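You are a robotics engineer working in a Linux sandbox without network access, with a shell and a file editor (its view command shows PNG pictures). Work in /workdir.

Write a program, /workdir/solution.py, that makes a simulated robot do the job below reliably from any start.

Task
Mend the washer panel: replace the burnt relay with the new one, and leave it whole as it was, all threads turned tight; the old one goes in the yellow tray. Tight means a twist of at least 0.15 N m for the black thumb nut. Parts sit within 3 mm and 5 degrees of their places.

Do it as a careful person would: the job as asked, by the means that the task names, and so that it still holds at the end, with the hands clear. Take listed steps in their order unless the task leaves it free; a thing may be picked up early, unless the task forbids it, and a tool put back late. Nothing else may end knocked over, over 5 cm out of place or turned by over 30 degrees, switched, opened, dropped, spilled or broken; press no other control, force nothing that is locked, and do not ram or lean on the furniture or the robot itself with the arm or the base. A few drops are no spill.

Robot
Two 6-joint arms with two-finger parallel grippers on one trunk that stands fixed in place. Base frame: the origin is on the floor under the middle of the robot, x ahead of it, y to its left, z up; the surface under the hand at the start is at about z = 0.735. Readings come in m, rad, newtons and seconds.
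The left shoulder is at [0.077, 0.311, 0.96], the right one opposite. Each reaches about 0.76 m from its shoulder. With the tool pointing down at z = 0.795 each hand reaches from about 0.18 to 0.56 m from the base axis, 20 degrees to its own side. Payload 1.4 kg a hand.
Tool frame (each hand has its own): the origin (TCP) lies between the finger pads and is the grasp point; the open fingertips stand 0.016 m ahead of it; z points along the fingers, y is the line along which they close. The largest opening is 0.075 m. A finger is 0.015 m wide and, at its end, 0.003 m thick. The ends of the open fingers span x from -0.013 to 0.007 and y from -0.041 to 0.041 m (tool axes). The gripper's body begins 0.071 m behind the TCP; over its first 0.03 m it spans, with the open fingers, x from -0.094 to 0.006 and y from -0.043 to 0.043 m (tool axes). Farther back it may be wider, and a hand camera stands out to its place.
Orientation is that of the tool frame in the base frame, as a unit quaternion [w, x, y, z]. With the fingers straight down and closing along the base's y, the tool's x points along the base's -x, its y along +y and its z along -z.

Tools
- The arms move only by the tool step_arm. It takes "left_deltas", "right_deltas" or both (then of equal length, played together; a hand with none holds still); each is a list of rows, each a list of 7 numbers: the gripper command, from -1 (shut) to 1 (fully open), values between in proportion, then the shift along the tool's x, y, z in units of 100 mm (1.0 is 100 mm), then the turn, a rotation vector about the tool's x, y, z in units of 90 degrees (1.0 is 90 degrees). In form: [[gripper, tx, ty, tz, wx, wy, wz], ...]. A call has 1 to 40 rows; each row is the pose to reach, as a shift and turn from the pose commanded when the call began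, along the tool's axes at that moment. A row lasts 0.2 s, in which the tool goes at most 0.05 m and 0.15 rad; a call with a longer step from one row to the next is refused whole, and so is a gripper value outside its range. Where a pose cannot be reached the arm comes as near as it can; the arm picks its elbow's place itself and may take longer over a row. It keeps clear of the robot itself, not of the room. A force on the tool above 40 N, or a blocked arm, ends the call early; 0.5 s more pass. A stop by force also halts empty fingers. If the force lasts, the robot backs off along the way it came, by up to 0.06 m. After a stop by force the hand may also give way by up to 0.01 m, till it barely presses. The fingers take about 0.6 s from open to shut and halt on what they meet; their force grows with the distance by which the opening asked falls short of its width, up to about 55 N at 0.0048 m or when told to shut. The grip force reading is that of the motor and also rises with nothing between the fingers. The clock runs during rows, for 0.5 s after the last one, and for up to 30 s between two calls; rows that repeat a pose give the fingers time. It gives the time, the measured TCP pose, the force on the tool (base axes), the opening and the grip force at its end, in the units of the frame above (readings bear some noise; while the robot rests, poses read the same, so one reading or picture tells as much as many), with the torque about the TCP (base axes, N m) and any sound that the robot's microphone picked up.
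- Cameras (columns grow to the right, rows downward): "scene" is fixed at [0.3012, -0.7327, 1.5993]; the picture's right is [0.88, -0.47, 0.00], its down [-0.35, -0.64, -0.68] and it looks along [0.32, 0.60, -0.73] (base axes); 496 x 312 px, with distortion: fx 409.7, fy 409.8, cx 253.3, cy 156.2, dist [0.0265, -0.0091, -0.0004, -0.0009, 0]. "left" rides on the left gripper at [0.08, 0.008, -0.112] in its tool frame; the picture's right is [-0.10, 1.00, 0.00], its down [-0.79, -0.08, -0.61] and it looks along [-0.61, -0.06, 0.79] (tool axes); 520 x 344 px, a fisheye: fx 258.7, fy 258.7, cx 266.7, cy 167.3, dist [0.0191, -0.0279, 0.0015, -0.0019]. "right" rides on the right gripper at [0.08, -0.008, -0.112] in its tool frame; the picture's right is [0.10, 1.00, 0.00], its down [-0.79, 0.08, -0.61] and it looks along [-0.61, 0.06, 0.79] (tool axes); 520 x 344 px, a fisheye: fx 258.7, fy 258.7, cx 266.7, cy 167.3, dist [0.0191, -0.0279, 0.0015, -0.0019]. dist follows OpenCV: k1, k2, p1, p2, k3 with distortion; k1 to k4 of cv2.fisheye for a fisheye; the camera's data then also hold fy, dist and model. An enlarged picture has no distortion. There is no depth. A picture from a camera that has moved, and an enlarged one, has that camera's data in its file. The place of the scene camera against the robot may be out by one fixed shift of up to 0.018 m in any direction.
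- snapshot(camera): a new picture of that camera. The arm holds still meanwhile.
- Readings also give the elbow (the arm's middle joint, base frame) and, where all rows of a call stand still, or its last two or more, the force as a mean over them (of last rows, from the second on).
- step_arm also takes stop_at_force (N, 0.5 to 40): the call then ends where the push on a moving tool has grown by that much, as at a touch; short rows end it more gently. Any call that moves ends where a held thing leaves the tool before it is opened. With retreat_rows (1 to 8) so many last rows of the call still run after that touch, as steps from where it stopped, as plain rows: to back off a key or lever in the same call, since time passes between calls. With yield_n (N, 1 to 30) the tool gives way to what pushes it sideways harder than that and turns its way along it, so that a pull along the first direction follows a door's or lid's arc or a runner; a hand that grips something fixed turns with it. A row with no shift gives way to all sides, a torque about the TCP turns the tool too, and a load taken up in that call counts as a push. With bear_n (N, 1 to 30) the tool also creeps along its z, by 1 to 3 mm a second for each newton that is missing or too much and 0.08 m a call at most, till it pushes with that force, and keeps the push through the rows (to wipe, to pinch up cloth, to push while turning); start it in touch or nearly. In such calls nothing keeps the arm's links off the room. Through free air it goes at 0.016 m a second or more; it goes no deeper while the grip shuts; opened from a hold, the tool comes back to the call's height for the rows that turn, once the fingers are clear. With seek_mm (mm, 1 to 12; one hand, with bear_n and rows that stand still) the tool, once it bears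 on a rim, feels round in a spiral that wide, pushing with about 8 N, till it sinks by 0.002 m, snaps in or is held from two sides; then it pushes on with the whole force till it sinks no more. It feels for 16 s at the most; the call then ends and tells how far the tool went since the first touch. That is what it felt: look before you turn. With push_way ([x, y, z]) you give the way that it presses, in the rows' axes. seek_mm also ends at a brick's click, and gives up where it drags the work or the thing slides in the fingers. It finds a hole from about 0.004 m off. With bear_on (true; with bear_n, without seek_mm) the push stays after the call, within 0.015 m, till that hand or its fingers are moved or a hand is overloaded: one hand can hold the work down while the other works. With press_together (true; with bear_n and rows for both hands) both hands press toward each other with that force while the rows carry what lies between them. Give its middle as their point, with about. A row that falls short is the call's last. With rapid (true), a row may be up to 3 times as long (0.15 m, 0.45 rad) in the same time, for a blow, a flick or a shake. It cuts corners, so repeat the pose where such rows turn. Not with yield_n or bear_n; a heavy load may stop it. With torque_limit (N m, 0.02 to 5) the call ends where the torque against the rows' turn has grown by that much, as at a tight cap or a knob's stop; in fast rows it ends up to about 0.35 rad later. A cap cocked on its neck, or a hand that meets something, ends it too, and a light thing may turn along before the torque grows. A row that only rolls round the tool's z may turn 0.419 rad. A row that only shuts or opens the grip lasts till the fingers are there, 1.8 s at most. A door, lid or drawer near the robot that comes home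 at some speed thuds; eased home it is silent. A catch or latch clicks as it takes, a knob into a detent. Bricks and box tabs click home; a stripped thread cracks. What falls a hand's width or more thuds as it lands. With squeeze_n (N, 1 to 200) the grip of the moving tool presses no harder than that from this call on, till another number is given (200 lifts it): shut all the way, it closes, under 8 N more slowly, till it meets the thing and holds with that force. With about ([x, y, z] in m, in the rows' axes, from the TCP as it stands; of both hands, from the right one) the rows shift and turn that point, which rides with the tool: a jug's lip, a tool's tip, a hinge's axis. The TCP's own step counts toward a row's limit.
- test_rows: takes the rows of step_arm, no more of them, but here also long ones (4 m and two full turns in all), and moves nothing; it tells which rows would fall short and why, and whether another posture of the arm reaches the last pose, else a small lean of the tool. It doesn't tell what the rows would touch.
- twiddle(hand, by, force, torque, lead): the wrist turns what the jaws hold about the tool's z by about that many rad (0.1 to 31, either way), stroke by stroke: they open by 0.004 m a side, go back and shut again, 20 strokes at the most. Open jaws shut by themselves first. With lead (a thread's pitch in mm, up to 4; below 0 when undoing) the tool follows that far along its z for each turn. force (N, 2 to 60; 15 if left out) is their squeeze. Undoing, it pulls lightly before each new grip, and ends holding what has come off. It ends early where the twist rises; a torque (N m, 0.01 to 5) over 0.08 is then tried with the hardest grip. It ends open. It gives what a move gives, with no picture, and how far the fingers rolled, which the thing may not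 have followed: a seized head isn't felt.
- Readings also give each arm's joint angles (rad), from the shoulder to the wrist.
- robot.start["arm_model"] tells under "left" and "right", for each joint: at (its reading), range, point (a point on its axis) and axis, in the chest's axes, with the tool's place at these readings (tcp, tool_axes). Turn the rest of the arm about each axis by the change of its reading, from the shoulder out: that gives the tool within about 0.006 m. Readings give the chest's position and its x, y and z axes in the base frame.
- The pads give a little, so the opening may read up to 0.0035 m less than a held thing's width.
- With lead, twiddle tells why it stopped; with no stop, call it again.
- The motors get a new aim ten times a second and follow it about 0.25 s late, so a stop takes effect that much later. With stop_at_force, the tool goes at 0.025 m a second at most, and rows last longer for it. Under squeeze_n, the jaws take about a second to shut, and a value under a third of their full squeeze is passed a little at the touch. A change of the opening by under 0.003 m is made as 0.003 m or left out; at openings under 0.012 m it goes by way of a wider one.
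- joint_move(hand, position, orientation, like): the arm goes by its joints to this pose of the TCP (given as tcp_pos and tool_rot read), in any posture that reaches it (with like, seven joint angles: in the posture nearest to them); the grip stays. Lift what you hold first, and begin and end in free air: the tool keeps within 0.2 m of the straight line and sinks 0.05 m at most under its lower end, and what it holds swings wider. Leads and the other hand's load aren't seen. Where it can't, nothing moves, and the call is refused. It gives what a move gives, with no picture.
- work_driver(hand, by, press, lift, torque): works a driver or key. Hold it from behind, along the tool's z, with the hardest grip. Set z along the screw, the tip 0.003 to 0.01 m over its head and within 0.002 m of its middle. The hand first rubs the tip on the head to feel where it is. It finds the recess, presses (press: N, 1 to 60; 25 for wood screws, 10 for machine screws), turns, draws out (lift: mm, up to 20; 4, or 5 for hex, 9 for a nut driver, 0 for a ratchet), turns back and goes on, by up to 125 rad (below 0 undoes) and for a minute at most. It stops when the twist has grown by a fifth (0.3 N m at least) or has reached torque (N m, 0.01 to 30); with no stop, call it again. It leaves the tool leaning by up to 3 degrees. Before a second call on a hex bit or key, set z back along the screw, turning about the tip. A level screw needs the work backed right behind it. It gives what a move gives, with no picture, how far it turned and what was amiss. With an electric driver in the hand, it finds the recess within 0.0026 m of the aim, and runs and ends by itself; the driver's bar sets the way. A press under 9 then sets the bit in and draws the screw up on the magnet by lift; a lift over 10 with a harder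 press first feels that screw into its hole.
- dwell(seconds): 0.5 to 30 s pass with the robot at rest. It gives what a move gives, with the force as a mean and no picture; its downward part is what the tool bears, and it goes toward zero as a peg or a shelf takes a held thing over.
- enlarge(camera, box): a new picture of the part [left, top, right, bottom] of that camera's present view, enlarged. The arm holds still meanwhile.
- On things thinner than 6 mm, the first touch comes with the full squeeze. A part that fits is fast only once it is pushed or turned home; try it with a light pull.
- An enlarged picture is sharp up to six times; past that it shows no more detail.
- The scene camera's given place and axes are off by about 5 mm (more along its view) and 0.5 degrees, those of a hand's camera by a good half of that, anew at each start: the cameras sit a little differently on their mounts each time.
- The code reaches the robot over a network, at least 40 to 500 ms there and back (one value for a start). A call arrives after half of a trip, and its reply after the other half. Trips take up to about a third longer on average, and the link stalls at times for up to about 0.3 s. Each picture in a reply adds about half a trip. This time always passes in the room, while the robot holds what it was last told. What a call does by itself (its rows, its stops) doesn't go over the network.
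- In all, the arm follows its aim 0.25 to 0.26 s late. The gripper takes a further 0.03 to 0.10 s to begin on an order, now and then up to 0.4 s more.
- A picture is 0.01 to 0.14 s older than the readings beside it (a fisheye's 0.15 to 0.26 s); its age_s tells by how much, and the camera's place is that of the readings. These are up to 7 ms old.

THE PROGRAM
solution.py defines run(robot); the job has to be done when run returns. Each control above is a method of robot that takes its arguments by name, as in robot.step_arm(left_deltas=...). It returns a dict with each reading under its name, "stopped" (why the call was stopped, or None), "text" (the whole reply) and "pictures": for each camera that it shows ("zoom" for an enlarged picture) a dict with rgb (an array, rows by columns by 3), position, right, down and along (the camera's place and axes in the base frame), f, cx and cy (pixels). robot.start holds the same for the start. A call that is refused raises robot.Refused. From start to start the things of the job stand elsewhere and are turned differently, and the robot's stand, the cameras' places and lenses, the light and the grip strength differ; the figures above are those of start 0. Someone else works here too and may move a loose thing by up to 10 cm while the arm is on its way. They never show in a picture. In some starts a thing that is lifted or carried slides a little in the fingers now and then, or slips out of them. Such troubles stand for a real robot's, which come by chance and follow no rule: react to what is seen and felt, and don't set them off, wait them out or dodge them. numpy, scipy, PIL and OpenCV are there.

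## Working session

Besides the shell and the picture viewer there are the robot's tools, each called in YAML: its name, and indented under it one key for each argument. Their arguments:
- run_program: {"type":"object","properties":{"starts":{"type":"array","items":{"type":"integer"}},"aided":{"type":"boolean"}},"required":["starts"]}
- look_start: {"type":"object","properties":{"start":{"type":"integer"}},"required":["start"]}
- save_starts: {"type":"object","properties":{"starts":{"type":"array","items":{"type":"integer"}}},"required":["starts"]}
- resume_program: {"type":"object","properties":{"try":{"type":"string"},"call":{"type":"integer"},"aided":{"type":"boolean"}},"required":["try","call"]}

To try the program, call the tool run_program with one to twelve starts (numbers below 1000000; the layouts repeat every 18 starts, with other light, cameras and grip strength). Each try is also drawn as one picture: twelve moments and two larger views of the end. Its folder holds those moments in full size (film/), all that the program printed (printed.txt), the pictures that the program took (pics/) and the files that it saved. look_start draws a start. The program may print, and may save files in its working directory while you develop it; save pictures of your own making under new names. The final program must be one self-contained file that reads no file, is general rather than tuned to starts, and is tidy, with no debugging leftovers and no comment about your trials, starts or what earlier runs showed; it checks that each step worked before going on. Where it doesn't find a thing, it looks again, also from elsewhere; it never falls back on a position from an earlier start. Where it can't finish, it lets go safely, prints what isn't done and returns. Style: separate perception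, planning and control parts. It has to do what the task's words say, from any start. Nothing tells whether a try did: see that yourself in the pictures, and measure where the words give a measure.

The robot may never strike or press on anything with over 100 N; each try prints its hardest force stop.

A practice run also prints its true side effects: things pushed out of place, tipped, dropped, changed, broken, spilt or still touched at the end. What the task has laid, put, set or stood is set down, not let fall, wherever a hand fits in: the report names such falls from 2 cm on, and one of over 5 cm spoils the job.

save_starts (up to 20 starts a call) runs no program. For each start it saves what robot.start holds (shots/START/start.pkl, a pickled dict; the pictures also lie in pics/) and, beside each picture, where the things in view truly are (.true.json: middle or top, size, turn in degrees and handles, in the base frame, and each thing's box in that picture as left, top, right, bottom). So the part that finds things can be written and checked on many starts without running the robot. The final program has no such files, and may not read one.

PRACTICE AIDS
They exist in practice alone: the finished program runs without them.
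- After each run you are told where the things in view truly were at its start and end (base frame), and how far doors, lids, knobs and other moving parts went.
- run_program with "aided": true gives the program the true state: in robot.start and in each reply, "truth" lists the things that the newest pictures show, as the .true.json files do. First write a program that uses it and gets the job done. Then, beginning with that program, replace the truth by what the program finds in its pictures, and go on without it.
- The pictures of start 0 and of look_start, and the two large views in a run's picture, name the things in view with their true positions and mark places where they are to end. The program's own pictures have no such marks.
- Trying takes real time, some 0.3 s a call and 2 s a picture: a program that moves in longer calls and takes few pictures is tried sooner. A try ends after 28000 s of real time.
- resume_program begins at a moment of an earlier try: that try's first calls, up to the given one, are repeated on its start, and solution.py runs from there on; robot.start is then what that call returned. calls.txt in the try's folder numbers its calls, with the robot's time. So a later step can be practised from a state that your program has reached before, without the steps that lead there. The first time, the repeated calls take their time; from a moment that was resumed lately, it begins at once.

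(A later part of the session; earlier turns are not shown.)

```bash
cd /workdir; ls; wc -l src/*; cat src/a_head.py src/f_plan.py src/g_arm.py
```

```text
dev
pics
runs
shots
solution.py
src
start0
tools
  114 src/a_head.py
  123 src/b_shapes.py
  254 src/c_edges.py
  267 src/d_scene.py
  126 src/e_model.py
  140 src/f_plan.py
  201 src/g_arm.py
  370 src/h_work.py
  156 src/i_job.py
 1751 total
"""Mend the washer panel: take it apart, swap the relay and put it together again.

Places are in the kit board's frame: the origin lies on the bench under the middle of the
panel, x points away from the robot, y to its left and z up. The hand cameras give each
hand's true pose in that frame by matching the edges of a shape model of the kit.
"""
import copy
import itertools

import cv2
import numpy as np
from scipy.ndimage import gaussian_filter1d, maximum_filter
from scipy.signal import fftconvolve
from scipy.spatial import ConvexHull
from scipy.spatial.transform import Rotation

MM = 0.001
DEG = np.pi / 180
UP = np.array([0.0, 0.0, 1.0])


class Trouble(Exception):
    """A step did not work."""


class Slipped(Trouble):
    """A held thing has left the fingers."""


# ======================================================================================
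# Geometry
# ======================================================================================

def rotation(vector):
    return Rotation.from_rotvec(vector).as_matrix()


def turn_of(matrix):
    return Rotation.from_matrix(matrix).as_rotvec()


def pose(matrix=None, place=None):
    T = np.eye(4)
    if matrix is not None:
        T[:3, :3] = matrix
    if place is not None:
        T[:3, 3] = place
    return T


def inverse(T):
    return pose(T[:3, :3].T, -T[:3, :3].T @ T[:3, 3])


def carry(T, points):
    return np.asarray(points) @ T[:3, :3].T + T[:3, 3]


def twist(x):
    return pose(rotation(x[3:]), x[:3])


def upright(place, yaw=0.0):
    return pose(rotation(UP * yaw), place)


def shifted(T, by):
    return pose(T[:3, :3], T[:3, 3] + by)


def at_height(T, z):
    return shifted(T, UP * (z - T[2, 3]))


def nudged(T, x):
    """T moved by x[:3] and turned about its own origin by x[3:], both in the outer axes."""
    return pose(rotation(x[3:]) @ T[:3, :3], T[:3, 3] + x[:3])


def gap(target, T):
    """The nudge that takes T to the target."""
    return np.r_[target[:3, 3] - T[:3, 3], turn_of(target[:3, :3] @ T[:3, :3].T)]


def swivelled(T, centre, angle):
    """T turned about the upright line through a point."""
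    return upright(centre, angle) @ pose(None, -np.array(centre)) @ T


def level(angle):
    return np.array([np.cos(angle), np.sin(angle), 0.0])


def yaw_of(T):
    return np.arctan2(T[1, 0] - T[0, 1], T[0, 0] + T[1, 1])


def tilt_of(T):
    return np.arccos(np.clip(T[2, 2], -1, 1))


def wrap(angle, period=2 * np.pi):
    return (angle + period / 2) % period - period / 2


def skew(v):
    return np.array([[0, -v[2], v[1]], [v[2], 0, -v[0]], [-v[1], v[0], 0]])


def squared(matrix):
    u, _, vt = np.linalg.svd(matrix)
    return u @ vt


# ======================================================================================
# Planning: poses, forces and clearance
# ======================================================================================

TIP = np.array([0.0, 0.0, 0.016])
LEANS = np.array([15, 20, 25, 30, 10, 36, 43, 50]) * DEG        # in the order of preference
HEAD_ROOM = 0.05 * UP
MOST_GIVE = 0.133                # the farthest a command may lie from the tool
MOST_FORCE = 36.5


def aimed(place, yaw, lean, toward=None, point=TIP):
    """The tool pointing down, turned by yaw, then leant to point toward a bearing, with its point at a place."""
    toward = yaw if toward is None else toward
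    R = rotation(lean * level(toward - np.pi / 2)) @ rotation(UP * yaw) @ np.diag([-1.0, 1, -1])
    return pose(R, np.array(place) - R @ point)


def apart(one, other):
    """The least distance between two sets of balls."""
    return (np.linalg.norm(one[0][:, None] - other[0], axis=2) - one[1][:, None] - other[1]).min()


def fingers_clear(T, opening, solids, margin):
    points = carry(T, np.vstack([solid.frame() for solid in gripper(opening)[2:]]))
    return all(solid.distance(points).min() > margin for solid in solids)


def safe_height(start, end, radius, solids):
    """The top of what stands near a straight way."""
    low, high = np.minimum(start, end)[:2] - radius, np.maximum(start, end)[:2] + radius
    return max([0.0] + [solid.points[:, 2].max() for solid in solids
                        if (solid.points[:, :2].max(0) > low).all() and (solid.points[:, :2].min(0) < high).all()])


def lookout(arm, place, distance=0.19):
    """A pose from which the camera has a place and its surroundings in view."""
    for nearer, lean in itertools.product((0, 0.04, 0.08, 0.14), np.array([10, 20, 30]) * DEG):
        yaw = arm.bearing_of(place)
        T = aimed(place - nearer * level(yaw), yaw / 2, lean, point=distance * UP)
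        if arm.reaches(T):
            return T
    return None


class Grip:
    """The tool's pose in a part's frame, the part's width there, and the pose to bring it to."""

    def __init__(self, tool, width, goal):
        self.tool, self.width, self.goal = tool, width, goal
        self.opening = min(FULL_OPENING, width + 0.018)


def plan_grip(arm, part, goals, yaws, obstacles):
    """The best grip that the arm can take where the part is and at one of the goals, or None.

    The hand leans only about the line along which it closes, so the part stays upright.
    """
    if yaws is None:
        turns = np.arange(4) * 90 * DEG if part.period else np.arange(-180, 180, 15) * DEG
        yaws = sorted(turns, key=lambda yaw: abs(wrap(yaw + yaw_of(part.pose) - arm.bearing_of(part.pose[:3, 3]))))
    for margin, yaw in itertools.product((2 * MM, -1.5 * MM), yaws):
        width = part.size[1] if abs(np.cos(yaw)) > 0.5 else part.size[0]
        offsets = (0, 0.015, 0.03) if part.size[1] > FULL_OPENING else (0,)
        for lean, offset in itertools.product(LEANS, offsets) if width < FULL_OPENING else ():
            grip = Grip(aimed(part.hold * UP - offset * level(yaw), yaw, lean), width, None)
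            for T in [part.pose, *goals]:
                fine = arm.reaches(T @ grip.tool) and arm.reaches(shifted(T @ grip.tool, HEAD_ROOM)) \
                    and fingers_clear(T @ grip.tool, grip.opening, obstacles, margin)
                if T is part.pose and not fine:
                    break
                if T is not part.pose and fine:
                    grip.goal = T
                    return grip
    return None


def plan_stroke(arm, centre):
    """The tool's pose in mid stroke on a nut, and how far it can swing to either side."""
    for swing, lean in itertools.product(np.array([75, 62, 50, 35]) * DEG, LEANS[:4]):
        T = aimed(centre, arm.bearing_of(centre), lean)
        if all(arm.reaches(shifted(swivelled(T, centre, angle), rise * UP))
               for angle in (-swing, 0, swing) for rise in (0, 0.03)):
            return T, swing
    raise Trouble('no way to turn the nut')


def plan_force(arm, q, point, wanted):
    """A force with up to the wanted upward part (below 0: downward) that the soft arm can exert.

    Slanting it toward the line from the shoulder takes load off the joints, so it is
    slanted as little as will do.
    """
    T, J = arm.calibration.forward(q)
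    bearing, best = arm.bearing_of(T[:3, 3]), np.zeros(3)
    for slant, share in [(0, 0), *itertools.product((0.08, 0.16, 0.24, 0.32, 0.4), (0, 0.5, 1))]:
        way = np.sign(wanted) * (UP - slant * level(share * bearing))
        give = np.linalg.norm(J[:3] @ arm.bearing(q, way, point))
        force = way * min(abs(wanted), MOST_GIVE / give, MOST_FORCE / np.linalg.norm(way))
        if abs(force[2]) > abs(best[2]) + 0.3:
            best = force
    return best


def plan_helper(helper, places, puller, q_pull, width):
    """The pose in which the helper's shut fingers hold the panel down best beside the pulling hand."""
    pull = plan_force(puller, q_pull, TIP, MOST_FORCE)
    sprung = [puller.calibration.balls(q_pull + puller.bearing(q_pull, pull * s, TIP), width) for s in (0, 0.3, 0.6, 1)]
    side, best, mark = np.sign(puller.calibration.forward(q_pull)[0][1, 3]), None, 0.0
    for place, yaw, lean, toward in itertools.product(places, (-40, -15, 15), (8, 15, 22, 29), (0, 30, 60)):
        bearing = helper.bearing_of(place)
        T = aimed(place, bearing + side * yaw * DEG, lean * DEG, bearing + side * toward * DEG)
        q = helper.solve(T)
        if q is None or not helper.reaches(shifted(T, 0.02 * UP)):
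            continue
        push = plan_force(helper, q, TIP, -MOST_FORCE)
        worth = (-push[2] - 0.3 * abs(push[1]) - 0.1 * abs(push[0])) * (0.135 + side * place[1])
        if worth > mark:
            room = min(apart(helper.calibration.balls(q, 0), balls) for balls in sprung)
            aim_room = apart(helper.calibration.balls(q + helper.bearing(q, push, TIP), 0), sprung[0])
            if min(room, aim_room) > 0.014:
                best, mark = T, worth
    if best is None:
        raise Trouble('no room for a second hand on the panel')
    return best


def free_spots(part, place, yaws, others):
    """Poses on the mat, nearest to a place first, at which a part has room for itself and the fingers."""
    spots = []
    for dx, dy in sorted(itertools.product((0, -0.04, -0.08), (0, 0.03, -0.03, 0.06, -0.06, 0.1, -0.1)),
                         key=lambda shift: np.hypot(*shift)):
        for yaw in yaws:
            T = upright(np.array([place[0] + dx, place[1] + dy, 0]), yaw)
            points = carry(T, np.vstack([solid.frame() for solid in part.solids]))
            if safe_height(points.min(0), points.max(0), 0.025, others) == 0:
                spots.append(T)
    return spots


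# ======================================================================================
# Control: one arm
# ======================================================================================

ROUGH_BOARD = np.array([0.5, 0.0, 0.735])                        # in the robot's base frame
STIFFNESS = np.array([80.0, 80.0, 80.0, 10.0, 10.0, 10.0])       # N m per rad of each joint


class Arm:
    """Moves by joint commands that make up for the joints' friction and softness."""

    def __init__(self, robot, side):
        self.robot, self.side = robot, side
        self.chain = Chain(robot.start, side)
        self.calibration = self.partner = None
        self.friction = np.array([0.006, 0.026, 0.016, 0.010, 0.011, 0.011])     # rad of command
        self.sag = np.zeros(6)
        self.width = FULL_OPENING
        self.load, self.heard = None, ''
        self.read(robot.start)
        self.command = self.q.copy()
        self.calibration = Calibration(self.chain, pose(None, -ROUGH_BOARD), self.q)
        self.camera_data = robot.start['pictures'][side]
        self.mount = inverse(camera_pose(self.camera_data)) @ self.chain.forward(self.q)[0]

    def read(self, reply):
        q = np.array(reply[f'{self.side}_joint angles'])[JOINTS]
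        T, J = self.chain.forward(q)
        miss = np.array(reply[f'{self.side}_tcp_pos']) - T[:3, 3]
        self.q = q + J[:3].T @ np.linalg.solve(J[:3] @ J[:3].T + 0.02 * np.eye(3), miss)
        self.opening = reply[f'{self.side}_opening']
        self.force = np.array(reply[f'{self.side}_ft_force'])
        self.torque = np.array(reply[f'{self.side}_torque'])
        self.heard += str(reply.get('heard', ''))
        if self.calibration:
            self.calibration.follow(self.q)

    def heard_of(self, *sounds):
        return any(sound in self.heard for sound in sounds)

    @property
    def tool(self):
        return self.calibration.forward(self.q)[0]

    @property
    def tip(self):
        return carry(self.tool, TIP)

    def bearing_of(self, place):
        """The way from the shoulder to a place."""
        way = place - carry(self.calibration.foot(), self.chain.points[0])
        return np.arctan2(way[1], way[0])

    def solve(self, target):
        """Joint angles, well within their limits, for a pose of the tool, or None."""
        bearing = self.bearing_of(target[:3, 3])
        roll = wrap(bearing - np.arctan2(-target[0, 1], target[1, 1]))
        q = solve_joints(self.calibration.forward, target, [-bearing, 0.6, 1.3, 1.0, np.pi / 2, roll])
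        return q if q is not None and self.within_limits(q, 0.15) else None

    def reaches(self, target):
        return self.solve(target) is not None

    def joints_for(self, target, near=None):
        q = solve_joints(self.calibration.forward, target, self.q if near is None else near)
        if q is None or not self.within_limits(q, 0.02):
            raise Trouble(f'the {self.side} hand cannot reach {target[:3, 3].round(3)}')
        return q

    def within_limits(self, q, margin):
        low, high = self.chain.limits.T
        return bool((q > low + margin).all() and (q < high - margin).all() and q[2] > 0.3 + margin)

    def play(self, commands, widths=None, **options):
        """Send joint commands as rows, adding rows where a step would be too long."""
        widths = [self.width] * len(commands) if widths is None else widths
        low, high = self.chain.limits.T
        low = np.maximum(low + 0.005, [-9, -9, 0.3, -9, -9, -9])
        steps, last = [], self.command
        for q, width in zip(commands, widths):
            q = np.clip(q, low, high - 0.005)
            move = gap(self.chain.forward(q)[0], self.chain.forward(last)[0])
            count = int(max(np.linalg.norm(move[:3]) / 0.044, np.linalg.norm(move[3:]) / 0.14) / (3 if options.get('rapid') else 1)) + 1
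            steps += [(last + (q - last) * (k + 1) / count, width) for k in range(count)]
            last = q
        for first in range(0, len(steps), 40):
            origin, rows = inverse(self.chain.forward(self.command)[0]), []
            for q, width in steps[first:first + 40]:
                row = origin @ self.chain.forward(q)[0]
                rows.append([float(v) for v in (np.clip(2 * width / FULL_OPENING - 1, -1, 1), *row[:3, 3] * 10,
                                                *turn_of(row[:3, :3]) / (np.pi / 2))])
            reply = self.robot.step_arm(**{f'{self.side}_deltas': rows}, **options)
            self.command, self.width = q, width
            self.read(reply)
            self.partner.read(reply)
            if reply['stopped']:
                self.command, self.partner.command = self.q.copy(), self.partner.q.copy()
            if self.load and self.opening < self.load - 0.007:
                raise Slipped(f'the {self.side} hand lost what it held')
            if reply['stopped']:
                return False
        return True

    def lead(self, path, start=None):
        """Commands that run ahead of a joint path by the friction of the joints that move."""
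        moves = np.diff([self.q if start is None else start, *path], axis=0)
        return np.array(path) + self.sag + self.friction * np.clip(moves / 0.0004, -1, 1)

    def follow(self, path, free=True):
        """Go along a joint path and come to rest at its end; a move in free air teaches the friction."""
        before, commands = self.q, self.lead(path)
        end, ahead = path[-1], commands[-1] - path[-1] - self.sag
        if self.play([*commands, commands[-1], commands[-1], end + self.sag + 0.3 * ahead]) and free:
            last = end - (path[-8] if len(path) >= 8 else before)
            sliding = (np.abs(ahead) > 0.99 * self.friction) & (last * np.sign(ahead) > 0.015)
            miss = sliding * np.clip(end - self.q, -0.008, 0.008)
            self.friction = np.maximum(self.friction + 0.15 * miss * np.sign(ahead), 0.002)
            self.sag += 0.15 * miss

    def line(self, target, pace=0.01, start=None):
        """The joint path of a straight move of the tool, easing in and out."""
        path = [self.q if start is None else start]
        here = self.calibration.forward(path[0])[0]
        move = gap(target, here)
        for s in eased(int(1.5 * max(np.linalg.norm(move[:3]) / pace, np.linalg.norm(move[3:]) / (4 * pace))) + 2):
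            path.append(self.joints_for(nudged(here, move * s), path[-1]))
        return path[1:]

    def arc(self, target, start, pace=0.03):
        """The path of a move that is straight in the joints."""
        end = self.solve(target)
        if end is None:
            raise Trouble(f'the {self.side} hand cannot reach {target[:3, 3].round(3)}')
        way = np.linalg.norm(target[:3, 3] - self.calibration.forward(start)[0][:3, 3])
        return [start + (end - start) * s for s in eased(int(1.5 * max(way, np.abs(end - start).max() / 3) / pace) + 2)]

    def glide(self, target, pace=0.01, free=True):
        self.follow(self.line(target, pace), free)

    def trim(self, target, point, tolerance, height=1.5 * MM, tries=6, spin=0.025):
        """Bring a point of the tool to its place in the target by short pushes on single joints."""
        goal, boost = carry(target, point), np.zeros(6)
        for _ in range(tries):
            T, J = self.calibration.forward(self.q)
            J = np.vstack([J[:3] - skew(T[:3, :3] @ point) @ J[3:], J[3:]])
            error = np.r_[goal - carry(T, point), gap(target, T)[3:]]
            flat, turn = np.linalg.norm(error[:2]), np.linalg.norm(error[3:])
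            if flat < tolerance and abs(error[2]) < height and turn < 0.025 and abs(error[5]) < spin:
                return True
            coarse = flat > 3 * MM or abs(error[2]) > height or turn > 0.025
            used = np.array([coarse] * 3 + [True] * 3)
            weight = np.array([1, 1, 0.7 * coarse, 0.05, 0.05, 0.05])
            A = J * weight[:, None] * used
            wanted = np.linalg.solve(A.T @ A + 0.02 ** 2 * np.eye(6), A.T @ (error * weight))
            way = np.sign(wanted) * (np.abs(wanted) > [0.002, 0.002, 0.003, 0.0009, 0.0012, spin / 3])
            before, push = self.q, np.abs(way) * wanted + way * (self.friction + boost)
            self.play([before + self.sag + push * s for s in (0.6, 1, 1, 1, 0.3)])
            stuck = (way != 0) & ((self.q - before) * way < 0.3 * np.abs(wanted))
            boost = np.where(stuck, boost + 0.002, 0.0)
        return False

    def swing(self, point):
        """How a point of the tool moves for each radian of the shoulder's lift."""
        T, J = self.calibration.forward(self.q)
        return J[:3, 1] + np.cross(J[3:, 1], T[:3, :3] @ point)

    def dip(self, point, depth):
        """Lower a point of the tool by the shoulder alone, so that no other joint's friction leads it astray."""
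        move = np.eye(6)[1] * depth / -self.swing(point)[2]
        commands = self.lead([self.q + move * s for s in (0.3, 0.6, 0.85, 1)])
        self.play([*commands, commands[-1]])

    def set_width(self, width, squeeze=None):
        self.load = None
        self.play([self.command], [width], **({} if squeeze is None else {'squeeze_n': squeeze}))

    def relax(self):
        """Take all push off the motors."""
        self.play([self.command + (self.q + self.sag - self.command) * s
                   for s in eased(2 + int(np.abs(self.command - self.q).max() / 0.05))])

    def bearing(self, q, force, point, torque=(0, 0, 0)):
        """How far the commands must lie beyond q for the tool to exert a force at a point of its own."""
        T, J = self.calibration.forward(q)
        return J.T @ np.r_[force, np.cross(T[:3, :3] @ point, force) + torque] / STIFFNESS

    def picture(self, aim, half):
        """An enlarged picture about a point in the camera's frame; half is its half width in px."""
        data = self.camera_data
        off = np.hypot(aim[0], aim[1]) + 1e-9
        centre = np.array([data['cx'], data['cy']]) + data['f'] * np.arctan2(off, aim[2]) * aim[:2] / off
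        centre = np.clip(centre, half, np.array(data['rgb'].shape[1::-1]) - half)
        frame = [int(v) for v in (*(centre - half), *(centre + half))]
        return Picture(self.robot.enlarge(camera=self.side, box=frame)['pictures']['zoom'])


def eased(count):
    s = np.arange(1, count + 1) / count
    return s * s * (3 - 2 * s)
```

```bash
cd /workdir; cat src/h_work.py
```

```text
# ======================================================================================
# Control: skills
# ======================================================================================

HELD = np.array([3 * MM, 0.5 * MM, 2 * MM, 0.01, 0.02, 0.01])      # how a part may lie in the fingers
NUT_OPENING = 0.042
WRIST_STIFFNESS = 8.3            # N m at the nut for each rad that the wrist's roll trails its command
FIRM_TWIST = 0.29                # N m


class Hands:
    """What the two hands can do with the parts."""

    def __init__(self, robot):
        self.left, self.right = Arm(robot, 'left'), Arm(robot, 'right')
        self.left.partner, self.right.partner = self.right, self.left
        self.scene = Scene([self.left, self.right])
        self.resting = []

    def held_by(self, arm):
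        return next((part for part in self.scene.parts if part.hand is arm), None)

    # ---- getting about

    def travel(self, arm, target, alone=True):
        """Go up, across and down, no higher than what stands on the way asks for."""
        if alone:
            self.rest(arm.partner)
        if arm in self.resting:
            self.resting.remove(arm)
        part = self.held_by(arm)
        lowest = TIP if part is None else part.pose[:3, 3]
        start, end = carry(arm.tool, lowest), carry(target, lowest)
        radius = 0.045 if part is None else 0.025 + part.size[1] / 2 * (part.size[1] > FULL_OPENING) + 0.015
        height = safe_height(start, end, radius, BOARD + self.scene.solids([part])) + 0.02
        if np.linalg.norm((end - start)[:2]) < 0.012 and np.linalg.norm(gap(target, arm.tool)[3:]) < 0.2:
            height = 0.0
        path = arm.line(shifted(arm.tool, UP * (height - start[2])), 0.015) if start[2] < height - 3 * MM else []
        above = shifted(target, UP * (height - end[2])) if end[2] < height - 3 * MM else target
        try:
            path += arm.line(above, 0.03, path[-1] if path else None)
        except Trouble:
            path += arm.arc(above, path[-1] if path else arm.q)
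        arm.follow(path if above is target else path + arm.line(target, 0.015, path[-1]))

    def rest(self, arm):
        if arm not in self.resting:
            place = carry(arm.calibration.foot(), arm.chain.points[0] * [0, 1.1, 0] + [0.3, 0, 0])
            self.travel(arm, aimed([place[0], place[1], 0.17], 0, 10 * DEG), alone=False)
            self.resting.append(arm)

    def rise(self, arm, height):
        arm.glide(shifted(arm.tool, UP * height), free=False)

    # ---- finding

    def survey(self):
        """Find the board with each hand's camera."""
        for arm, side in ((self.left, 1), (self.right, -1)):
            for x, y in ((0, 0.08), (0, 0), (0.06, 0.08), (-0.06, 0.08), (0, 0.2), (0, -0.08)):
                place = np.array([x, side * y, 0.02])
                target = lookout(arm, place)
                if target is not None:
                    self.travel(arm, target)
                    self.scene.mount_camera(arm)
                    if self.scene.find_board(arm, place):
                        break
            else:
                raise Trouble('the panel was not found')

    def find(self, arm, part, place, radius=0.13):
        """Look for a part about a place, then round about it and with the other hand."""
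        ring = [(0, 0), (-0.1, 0), (0.08, 0), (0, 0.14), (0, -0.14), (-0.12, 0.14), (-0.12, -0.14), (-0.2, 0)]
        for looker, (dx, dy) in itertools.product((arm, arm.partner), ring):
            aim = np.array([place[0] + dx, place[1] + dy, 0.01])
            target = lookout(looker, aim, 0.15)
            if target is not None:
                self.travel(looker, target)
                if self.scene.spot(part, self.scene.look(looker, aim, (165,)), aim, radius):
                    return
        raise Trouble(f'the {part.name} was not found')

    def sight(self, arm, part):
        """Look closely at a part below the hand; the view if the part is there."""
        scene, centre = self.scene, part.pose[:3, 3] + UP * part.size[2] / 2
        view = scene.look(arm, centre, (150, 70) if part.fitted and part is not scene.fascia else (165,))
        if not part.fitted:
            return scene.spot(part, view, centre, 0.03) and view
        scene.refit_panel(view)
        return view.placed and view

    def offset(self, arm, part):
        """How far a part on the panel is seen to be from its seat, as a nudge."""
        for _ in range(3):
            view = self.sight(arm, part)
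            offset = self.scene.offset(part, view) if view else None
            if offset is not None:
                return offset
            arm.glide(shifted(arm.tool, [0.006, 0, 0.012]))
        return None

    # ---- taking and setting down

    def reach_for(self, arm, part, goals, yaws=None):
        """Bring the open fingers round a part; the grip, or None if none leads to a goal."""
        for _ in range(6):
            obstacles = BOARD + self.scene.solids([part])
            grip = plan_grip(arm, part, goals(), yaws, obstacles)
            if grip is None:
                return None
            before = part.pose
            arm.width = grip.opening
            self.travel(arm, shifted(before @ grip.tool, UP * (part.size[2] - part.hold + 0.028)))
            if not self.sight(arm, part):
                if not part.fitted:
                    self.find(arm, part, before[:3, 3])
            elif np.linalg.norm(gap(part.pose, before) * [1, 1, 1, 0, 0, 0.06]) < 0.012:
                target = part.pose @ grip.tool
                if np.linalg.norm(gap(part.pose, before)[:3]) > 3 * MM:
                    arm.glide(shifted(target, UP * (part.size[2] - part.hold + 0.012)))
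                arm.glide(target)
                arm.trim(target, TIP, 1.2 * MM, tries=4)
                return grip
        raise Trouble(f'the {part.name} could not be approached')

    def close(self, arm, part, grip):
        """Shut the fingers on a part; True if they hold it."""
        arm.set_width(0, part.squeeze)
        if not grip.width - 0.0045 < arm.opening < grip.width + 0.003:
            arm.set_width(grip.opening)
            self.rise(arm, 0.03)
            return False
        seen, meant = inverse(arm.tool) @ part.pose, inverse(grip.tool)
        part.pose = pose(rotation(gap(seen, meant)[3:] * [0, 1, 0]) @ meant[:3, :3], seen[:3, 3] * [1, 0, 1])
        part.hand, arm.load = arm, arm.opening
        return True

    def take(self, arms, part, goals, yaws=None, holds=None):
        """Take a part with the first of some hands that can bring it to a goal; that hand, or None.

        A push fit needs the other hand to hold the panel down at one of some places.
        """
        for arm in arms:
            for _ in range(4):
                grip = self.reach_for(arm, part, goals, yaws(arm) if yaws else None)
                if grip is None:
                    break
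                if self.pull_off(arm, part, grip, holds) if holds and part.fitted else self.close(arm, part, grip):
                    return arm
            else:
                raise Trouble(f'the {part.name} could not be taken')
        return None

    def lift_out(self, arm, part):
        """Draw a held part straight up out of its seat; True if it has come."""
        start = part.where()[2, 3]
        arm.glide(shifted(arm.tool, UP * (max(part.mouth, start) + 0.012 - start)), 0.005, free=False)
        part.fitted = bool(part.where()[2, 3] < start + 0.006)
        return not part.fitted

    def let_go(self, arm, part, T=None):
        """Open the fingers and draw them off; the part is left upright, or at T."""
        here = part.where()
        arm.relax()
        arm.set_width(min(FULL_OPENING, arm.opening + 0.016))
        part.hand = None
        part.pose = upright(here[:3, 3], yaw_of(here)) if T is None else T
        self.rise(arm, part.size[2] - part.hold + 0.018)

    def set_down(self, arm, part, goals):
        """Stand a held part at the first of some poses where nothing is in the way."""
        for goal in goals[:4]:
            target = goal @ inverse(part.pose)
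            if not arm.reaches(target):
                continue
            self.travel(arm, shifted(target, UP * 0.012))
            path = arm.line(shifted(target, -UP * 3 * MM), 0.006)
            push = arm.lead(path)[-1] + arm.bearing(path[-1], -2.5 * UP, TIP)
            arm.play([*arm.lead(path), push, push, push])
            if part.where()[2, 3] < goal[2, 3] + 0.008:
                here = part.where()
                return self.let_go(arm, part, upright([here[0, 3], here[1, 3], goal[2, 3]], yaw_of(here)))
        raise Trouble(f'no place to set the {part.name} down')

    # ---- pulling off

    def hold_down(self, helper, places, puller, width):
        target = plan_helper(helper, places, puller, puller.q, width)
        side = np.sign(carry(target, TIP)[1] - puller.tip[1])
        helper.width = 0.0
        self.travel(helper, shifted(target, [0, 0.04 * side, 0.04]), alone=False)
        helper.glide(shifted(target, UP * 0.014))
        self.scene.look(helper, carry(target, TIP), (150,))
        helper.trim(shifted(target, UP * 0.008), TIP, 2 * MM, 3 * MM, 3)
        helper.glide(shifted(target, -UP * 3 * MM), 0.005, free=False)
        q = helper.q
        push = helper.bearing(q, plan_force(helper, q, TIP, -MOST_FORCE), TIP)
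        helper.play([q + helper.sag + push * s for s in np.linspace(0.1, 1, 12)])
        if abs(gap(target, helper.tool)[2]) > 0.009:
            self.release_hold(helper, side)
            raise Trouble('the panel is not held down')
        return side

    def release_hold(self, helper, side):
        helper.relax()
        self.rise(helper, 0.02)
        helper.glide(shifted(helper.tool, [-0.01, 0.05 * side, 0.02]), 0.02)

    def pull(self, arm):
        """Pull harder and harder till the held part pops off."""
        q, start, arm.heard = arm.q, arm.tip[2], ''
        last = start
        for wanted in (6, 10, 13, 16, *range(18, 38, 2)):
            command = q + arm.sag + arm.bearing(q, plan_force(arm, q, TIP, wanted), TIP)
            arm.play([command] * 2)
            if arm.heard or arm.tip[2] > last + 5 * MM:
                break
            last = arm.tip[2]
        if arm.heard_of('pop'):
            arm.relax()
            return True
        arm.play([command + (q + arm.sag - command) * s for s in eased(10)])
        return False

    def pull_off(self, arm, part, grip, places):
        helper = arm.partner
        side = self.hold_down(helper, places, arm, grip.opening)
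        try:
            done = self.close(arm, part, grip) and self.pull(arm)
        finally:
            self.release_hold(helper, side)
        if done:
            part.fitted = False
        elif part.hand:
            self.let_go(arm, part, self.scene.seat(part))
        return done

    # ---- fitting

    def check_hold(self, arm, part):
        """Look at the seat and at how the part lies in the fingers."""
        scene = self.scene
        view = scene.look(arm, part.where()[:3, 3], (150,) if part is scene.fascia else (150, 60))
        if part is not scene.fascia:
            scene.refit_panel(view)
        return scene.refit(part, view, HELD)

    def watch(self, arm, part):
        """The fascia hides the housing from the hand that holds it, so the other hand looks."""
        watcher, side = arm.partner, 1 if arm is self.right else -1
        if watcher in self.resting:
            self.travel(watcher, aimed([-0.075, 0.175 * side, 0.11], -0.35 * side, 15 * DEG), alone=False)
        view = self.scene.look(watcher, np.array([0, 0.06 * side, 0.035]), (130,))
        self.scene.refit_panel(view)
        return view.placed and self.scene.refit(part, view, [1 * MM, 3 * MM, 1 * MM, 0.01, 0.003, 0.003])

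    def look_over(self, arm, part):
        return self.watch(arm, part) if part is self.scene.fascia else self.check_hold(arm, part)

    def line_up(self, arm, part, goal):
        """Hold a part just over its seat, from where the shoulder will dip it into the mouth."""
        def target(lowest, highest):
            way, over = arm.swing(part.pose[:3, 3]), np.clip(part.where()[2, 3] - part.mouth, lowest, highest)
            return shifted(at_height(goal(), part.mouth), way / way[2] * over) @ inverse(part.pose)

        self.check_hold(arm, part)
        if part is self.scene.fascia:
            self.watch(arm, part)
        arm.glide(target(4 * MM, 4 * MM), 0.006)
        self.look_over(arm, part)
        for _ in range(3):
            if arm.trim(target(2.5 * MM, 5 * MM), part.pose[:3, 3], 0.5 * MM, tries=4, spin=min(0.025, MM / part.size[1])):
                break

    def lower(self, arm, part, goal):
        """Let a part down into its seat, wriggling where it catches; True if it went in."""
        point, stalls, before = part.pose[:3, 3], 0, np.inf
        if part.where()[2, 3] > part.mouth:
            arm.dip(point, part.where()[2, 3] - part.mouth + 3 * MM)
        while part.where()[2, 3] > part.depth:
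            stalls = stalls + 1 if before - part.where()[2, 3] < 1 * MM else 0
            if stalls > 6:
                return False
            before = part.where()[2, 3]
            path = arm.line(at_height(goal, max(before - 0.007, part.depth - 0.003)) @ inverse(part.pose), 0.004)
            commands = list(arm.lead(path))
            if stalls:
                middle = np.r_[path[-1][0], commands[-1][1:3], path[-1][3:]]
                commands = [middle + arm.bearing(path[-1], (0.6 + 0.45 * stalls) * size * level(k * 0.9) - 1.5 * UP, point)
                            for k, size in enumerate([0.5, 1, 1, 1, 1, 1, 1, 1, 0.5, 0])]
            arm.play(commands + commands[-1:])
        return True

    def push_home(self, arm, part):
        """Push harder and harder till the part snaps in."""
        q, point = arm.q, part.pose[:3, 3]
        for wanted in range(6, 37, 3):
            if arm.heard_of('snap', 'click'):
                break
            arm.play([q + arm.sag + arm.bearing(q, plan_force(arm, q, point, -wanted), point)] * 2)
        arm.relax()
        return arm.heard_of('snap', 'click')

    def insert(self, arm, part):
        """Bring a held part through the mouth of its seat."""
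        scene = self.scene
        hover = {scene.fascia: 0.066, scene.hood: 0.045}.get(part, part.mouth + 0.012)
        self.travel(arm, at_height(scene.seat(part), hover) @ inverse(part.pose))
        for dx, dy in ((0, 0), (0, 0), (1, 0), (-1, 0), (0, 1), (0, -1)):
            def goal():
                return shifted(scene.seat(part), np.array([dx, dy, 0]) * 1.2 * MM)

            self.line_up(arm, part, goal)
            arm.heard = ''
            for _ in range(3):
                if self.lower(arm, part, goal()):
                    self.look_over(arm, part)
                    if part.where()[2, 3] < part.depth + 0.7 * MM:
                        return
                else:
                    break
            arm.relax()
            arm.glide(at_height(goal(), part.mouth + 0.01) @ inverse(part.pose), free=False)
        raise Trouble(f'the {part.name} does not go into its seat')

    # ---- turning nuts

    def straddle(self, arm, nut, way):
        """Bring the open fingers round a nut on its stud; the joint path of a stroke, and its angle."""
        def stroke():
            centre = self.scene.seat(nut)[:3, 3] + UP * nut.hold
            T, swing = plan_stroke(arm, centre)
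            return [swivelled(T, centre, way * swing * (2 * s - 1)) for s in np.r_[0, eased(10)]], 2 * swing

        arm.width = NUT_OPENING
        self.travel(arm, shifted(stroke()[0][0], UP * 0.03))
        self.sight(arm, nut)
        poses, angle = stroke()
        arm.glide(poses[0])
        arm.trim(poses[0], TIP, 1 * MM, tries=4)
        path = [arm.q]
        for T in poses:
            path.append(arm.joints_for(T, path[-1]))
        return np.array(path[1:]), angle

    def spin(self, arm, nut, turns, squeeze):
        """Turn a nut stroke by stroke, undoing it for turns above 0. The squeeze sets where the fingers slip."""
        path, angle = self.straddle(arm, nut, np.sign(turns))
        go, back, correction = arm.lead(path[1:], path[0]), arm.lead(path[-2::-1], path[-1]), np.zeros(6)
        for _ in range(int(np.ceil(abs(turns) * 2 * np.pi / angle))):
            arm.play([arm.command, *go, go[-1], go[-1], *(back + np.outer(eased(len(back)), correction))],
                     [0] * (len(go) + 2) + [NUT_OPENING] * (len(back) + 1), rapid=True, squeeze_n=squeeze)
            correction += 0.5 * (path[0] - arm.q)

    def tighten(self, arm, nut):
        """With the fingers round a nut, twist it firmly; True if it stood the twist without turning on."""
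        arm.relax()
        arm.set_width(0, 48)
        q, T, centre, twist = arm.q, arm.tool, self.scene.seat(nut)[:3, 3], 0.0
        for angle in np.arange(0.03, 0.2, 0.015) if abs(arm.opening - nut.size[0]) < 0.005 else ():
            command = arm.lead([arm.joints_for(swivelled(T, centre, -angle))], q)[0]
            arm.play([command] * 3)
            twist = max(twist, (abs(command[5] - arm.q[5]) - arm.friction[5]) * WRIST_STIFFNESS)
            if twist > FIRM_TWIST:
                break
        arm.relax()
        arm.set_width(NUT_OPENING)
        if arm.heard_of('crack'):
            raise Trouble(f'the thread of the {nut.name} has stripped')
        return twist > 0.7 * FIRM_TWIST
```

```bash
cd /workdir; cat src/i_job.py; cat dev/job.py; cat tools/ed.py; cat tools/last.sh; cat /tmp/c.py; cat /tmp/v.py; cat solution.py
```

```text
# ======================================================================================
# The job
# ======================================================================================

TURNS, THREAD = 6, 6 * MM          # of a nut, from tight to free
PARKING = {'knob': (-0.125, -0.06), 'right nut': (-0.125, -0.15), 'left nut': (-0.125, 0.15), 'fascia': (-0.205, 0),
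           'hood': (-0.125, 0.085), 'burnt relay': (-0.125, 0.01), 'new relay': (-0.125, 0.21)}
HOLDS = {'knob': [(6, 16, 45), (6, 28, 45)], 'burnt relay': [(8, -3, 38.7)]}      # mm, for the second hand


class Job:
    def __init__(self, robot):
        self.hands = Hands(robot)
        self.scene, self.left, self.right = self.hands.scene, self.hands.left, self.hands.right

    def steps(self):
        scene = self.scene
        return [('find the panel and the parts', self.survey),
                ('pull the knob off', self.remove, scene.knob),
                ('undo the right nut', self.undo, scene.right_nut),
                ('undo the left nut', self.undo, scene.left_nut),
                ('lift the fascia off', self.remove, scene.fascia),
                ('lift the hood off', self.remove, scene.hood),
                ('pull the burnt relay out', self.remove, scene.old_relay),
                ('put the burnt relay in the tray', self.scrap, scene.old_relay),
                ('plug the new relay in', self.fit, scene.new_relay),
                ('put the hood back', self.fit, scene.hood),
                ('put the fascia back', self.fit, scene.fascia),
                ('do the left nut up', self.fasten, scene.left_nut),
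                ('do the right nut up', self.fasten, scene.right_nut),
                ('push the knob on', self.fit, scene.knob),
                ('draw the hands back', self.withdraw)]

    # ---- who takes what, and how

    def arms_for(self, part):
        """The hands that may handle a part, the one on its side of the panel first."""
        y = carry(inverse(self.left.calibration.foot()), self.scene.seat(part)[:3, 3])[1] \
            if part is self.scene.fascia else part.home[1, 3]
        return [self.left, self.right] if y > 0 else [self.right, self.left]

    def yaws_for(self, part):
        """The hand's yaws against a part with which the fingers have room at its seat."""
        def yaws(arm):
            if part is self.scene.fascia:
                return [90 * DEG if arm is self.right else -90 * DEG]
            return [0.0] if part.period else None

        return yaws

    def parking(self, part, yaws=(0,)):
        return free_spots(part, PARKING[part.name], yaws, BOARD + self.scene.solids([part]))

    # ---- the steps

    def survey(self):
        self.hands.survey()
        self.hands.find(self.right, self.scene.tray, np.array([0, -0.255, 0]))
        self.hands.find(self.left, self.scene.new_relay, np.array([-0.03, 0.25, 0]))

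    def remove(self, part):
        """Take a part off the panel and stand it on the mat; False if it does not come."""
        hands = self.hands
        holds = [carry(self.scene.housing.pose, np.array(place) * MM) for place in HOLDS.get(part.name, ())]
        arm = hands.take(self.arms_for(part), part, lambda: self.parking(part), self.yaws_for(part), holds)
        if arm is None:
            raise Trouble(f'the {part.name} is out of reach')
        if part.fitted and not hands.lift_out(arm, part):
            hands.let_go(arm, part)
            return False
        hands.set_down(arm, part, self.parking(part))
        return True

    def undo(self, nut):
        hands, arm, turns = self.hands, self.arms_for(nut)[0], TURNS
        for _ in range(3):
            if nut.fitted:
                hands.spin(arm, nut, turns + 0.5, 45)
                hands.rise(arm, 0.025)
                offset = hands.offset(arm, nut)
                turns = 1 if offset is None else max(1, TURNS * (1 - offset[2] / THREAD))
                nut.pose = shifted(self.scene.seat(nut), UP * THREAD)
            if turns < 2.5 or not nut.fitted:
                if self.remove(nut):
                    return True
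        return False

    def scrap(self, relay):
        """Stand the burnt relay in the tray."""
        hands, scene, tray = self.hands, self.scene, self.scene.tray

        def goals():
            place = carry(tray.pose, UP * 3 * MM)
            return [upright(place, yaw_of(relay.where()) + turn * DEG) for turn in (0, 20, -20, 45, -45)]

        arm = hands.take([self.right, self.left], relay, goals)
        if arm is None:
            raise Trouble('the tray is out of reach')
        for _ in range(4):
            before = tray.pose[:3, 3]
            targets = [at_height(goal, 0.05) @ inverse(relay.pose) for goal in goals()]
            hands.travel(arm, next(filter(arm.reaches, targets), targets[0]))
            if not hands.sight(arm, tray):
                hands.find(arm, tray, before)
            elif np.linalg.norm(tray.pose[:3, 3] - before) < 0.015:
                hands.set_down(arm, relay, goals())
                return bool(hands.sight(arm, relay)) and abs(carry(inverse(tray.pose), relay.pose[:3, 3])[:2]).max() < 0.03
        return False

    def bring(self, part):
        """Take a part from where it stands and let it down into its seat; the hand that holds it."""
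        hands = self.hands
        for _ in range(3):
            arm = hands.take(self.arms_for(part), part, lambda: [self.scene.seat(part)], self.yaws_for(part))
            if arm is not None:
                hands.insert(arm, part)
                return arm

            def spots():
                return self.parking(part, np.array([0, 25, -25, 50, -50]) * DEG)

            arm = hands.take(self.arms_for(part), part, spots)
            if arm is None:
                break
            hands.set_down(arm, part, spots())
        raise Trouble(f'the {part.name} is out of reach')

    def fit(self, part):
        """Put a part in its place on the panel; True if it is seen to sit there."""
        hands, scene = self.hands, self.scene
        arm = self.bring(part)
        home = part not in (scene.knob, scene.new_relay) or hands.push_home(arm, part)
        hands.let_go(arm, part, scene.seat(part))
        part.fitted = True
        offset = hands.offset(arm, part)
        return home and offset is not None and abs(offset[2]) < 2.5 * MM and np.linalg.norm(offset[3:5]) < 4 * DEG

    def fasten(self, nut):
        hands, turns = self.hands, TURNS + 0.3
        arm = self.bring(nut)
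        hands.let_go(arm, nut, shifted(self.scene.seat(nut), UP * THREAD))
        nut.fitted = True
        for _ in range(4):
            hands.spin(arm, nut, -turns, 20)
            tight = hands.tighten(arm, nut)
            nut.pose = self.scene.seat(nut)
            hands.rise(arm, 0.025)
            offset = hands.offset(arm, nut)
            if tight and offset is not None and offset[2] < 2.5 * MM:
                return True
            turns = 2 if offset is None else max(1, TURNS * offset[2] / THREAD)
        return False

    def withdraw(self):
        for arm in (self.left, self.right):
            self.hands.rest(arm)
from core import *
import core
def _off(r,a,k,pre):
    if not pre: print('     offset',a[1].name,None if r[0] is None else mm(r[0]),f's={LASTM[0].share:.2f}',true_pose(a[1].name,a[1].pose[:3,3]))
core._wrap(Scene,'offset',_off)
def _say(name):
    def post(r,a,k,pre):
        if not pre:
            p=[x for x in a if isinstance(x,Part)];arm=[x for x in a if isinstance(x,Arm)]
            print(f' [{SPY[0].n}] {name}',p[0].name if p else '',r[0] if isinstance(r[0],(bool,np.bool_)) else '',*(['o',arm[0].opening] if arm else []),*([mm(p[0].where()[:3,3]),true_pose(p[0].name,p[0].where()[:3,3])] if p and p[0].pose is not None else []),flush=True)
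    core._wrap(Hands,name,post)
for n in('close','pull','lift_out','let_go','lower','push_home','tighten','hold_down','spin'): _say(n)
def drive(robot,ck=None,first=0,last=99,pre=None):
    job=Job.__new__(Job)
    if ck: H=load(robot,ck)
    else:
        spy=Spy(robot);H=Hands(spy);attach(robot,H,0)
    job.hands=H;job.scene,job.left,job.right=H.scene,H.left,H.right
    try:
        if pre: pre(job)
        for i,(name,f,*a) in list(enumerate(job.steps()))[first:last+1]:
            print('######',i,name,flush=True)
            r=f(*a);print('###### result',r)
            dump(H,str(i+1))
            if r is not None and not r: break
    finally: save(SPY[0])
def sub(f,a,b):
    f='/workdir/src/'+f;s=open(f).read();assert s.count(a)==1,(f,a,s.count(a));open(f,'w').write(s.replace(a,b))
def between(f,a,b,new):
    f='/workdir/src/'+f;s=open(f).read();assert s.count(a)==1,(f,a,s.count(a));i=s.index(a);j=s.index(b,i+1) if b else len(s);open(f,'w').write(s[:i]+new+s[j:])
#!/bin/bash
# last.sh [run] [width]
r=${1:-$(ls -d /workdir/runs/* | tail -1 | xargs basename)}
grep -v '^  File\|^    [a-z~^]\|^ *[~^]\|^Traceback\|^###### result\|^== check' /workdir/runs/$r/printed.txt | cut -c1-${2:-170}
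import sys;sys.path.insert(0,'/workdir/dev')
from core import *
run,a,b=sys.argv[1],int(sys.argv[2]),int(sys.argv[3]);name=sys.argv[4] if len(sys.argv)>4 else None
L=pickle.load(open(f'/workdir/runs/{run}/log.pkl','rb'))
for e in L:
    if a<=e['n']<=b and e['kind']=='step_arm':
        r=e['r'];k=[x for x in e['kw'] if x.endswith('deltas')][0];s=k.split('_')[0];rows=np.array(e['kw'][k])
        T=[t for t in r.get('truth',[]) if t['name']==name]
        print(e['n'],s[0],len(rows),'last',(rows[-1,1:4]*100).round().astype(int),'t',round(r['time_s'],1),'tcp',mm(r[s+'_tcp_pos']).round().astype(int),'q',np.array(r[s+'_joint angles'])[JOINTS].round(2),'F',np.array(r[s+'_ft_force']).round().astype(int),'o',r[s+'_opening'],(r['stopped'] or '')[:20],r.get('heard',''),*[(mm(t['centre']).astype(int).tolist(),t['tilt']) for t in T])
import sys;sys.path.insert(0,'/workdir/dev')
from core import *
run=sys.argv[1];V=views(run);ims=[]
for arg in sys.argv[2:]:
    n,name,*k=arg.split(':');sc,v,e=V[int(n)];p=[p for p in sc.parts if p.name==name][0]
    if p.pose is None: p.pose=upright([0,-.255,.009])
    S=placed(p.solids,v.board@p.where())
    ims.append(overlay(v.pictures[int(k[0]) if k else -1],S,sc.backdrop(v,[p]),v.up))
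tiles(ims,min(4,len(ims)))
import sys;sys.path.insert(0,'/workdir/dev')
from job import *
def test(self,arm):
    h=arm.partner;q=arm.q.copy();hq=h.q.copy();hc=h.command.copy()
    def hold():
        h.play([h.command+(hc-h.command)*s for s in np.linspace(.1,1,8)])
    def ramp(tag,d,scales):
        for s in scales:
            arm.heard=''
            ok=arm.play([q+arm.sag+d*s]*2)
            g=gap(arm.chain.forward(q+arm.sag+d*s)[0],arm.chain.forward(q)[0])
            print(tag,round(s,2),'lag',mm(d*s).round(),'gap',round(np.linalg.norm(g[:3]),3),round(np.linalg.norm(g[3:]),2),'moved',mm(arm.q-q).round(),'F',arm.force.round(),'hF',h.force.round(),ok,arm.heard,flush=True)
            if not ok or arm.heard: break
        if arm.heard: raise Trouble('popped')
        arm.play([arm.command+(q+arm.sag-arm.command)*s for s in eased(4)])
        if not ok: hold()
    up=arm.bearing(q,UP,TIP);E=np.eye(6)
    print('sag',arm.sag,'up',mm(up))
    ramp('plain',up,np.arange(9,14.1,1))
    ramp('noJ4',up*(1-E[3]),np.arange(10,15.1,1))
    ramp('J4',-E[3],np.arange(.08,.3,.04))
    ramp('J3',-E[2],np.arange(.04,.13,.02))
    ramp('J2',-E[1],np.arange(.07,.16,.01))
    raise Trouble('end')
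Hands.pull=test
Hands.release_hold=lambda *a:None
def run(robot): drive(robot,'033_start1/ck_1.pkl',1,1)
```

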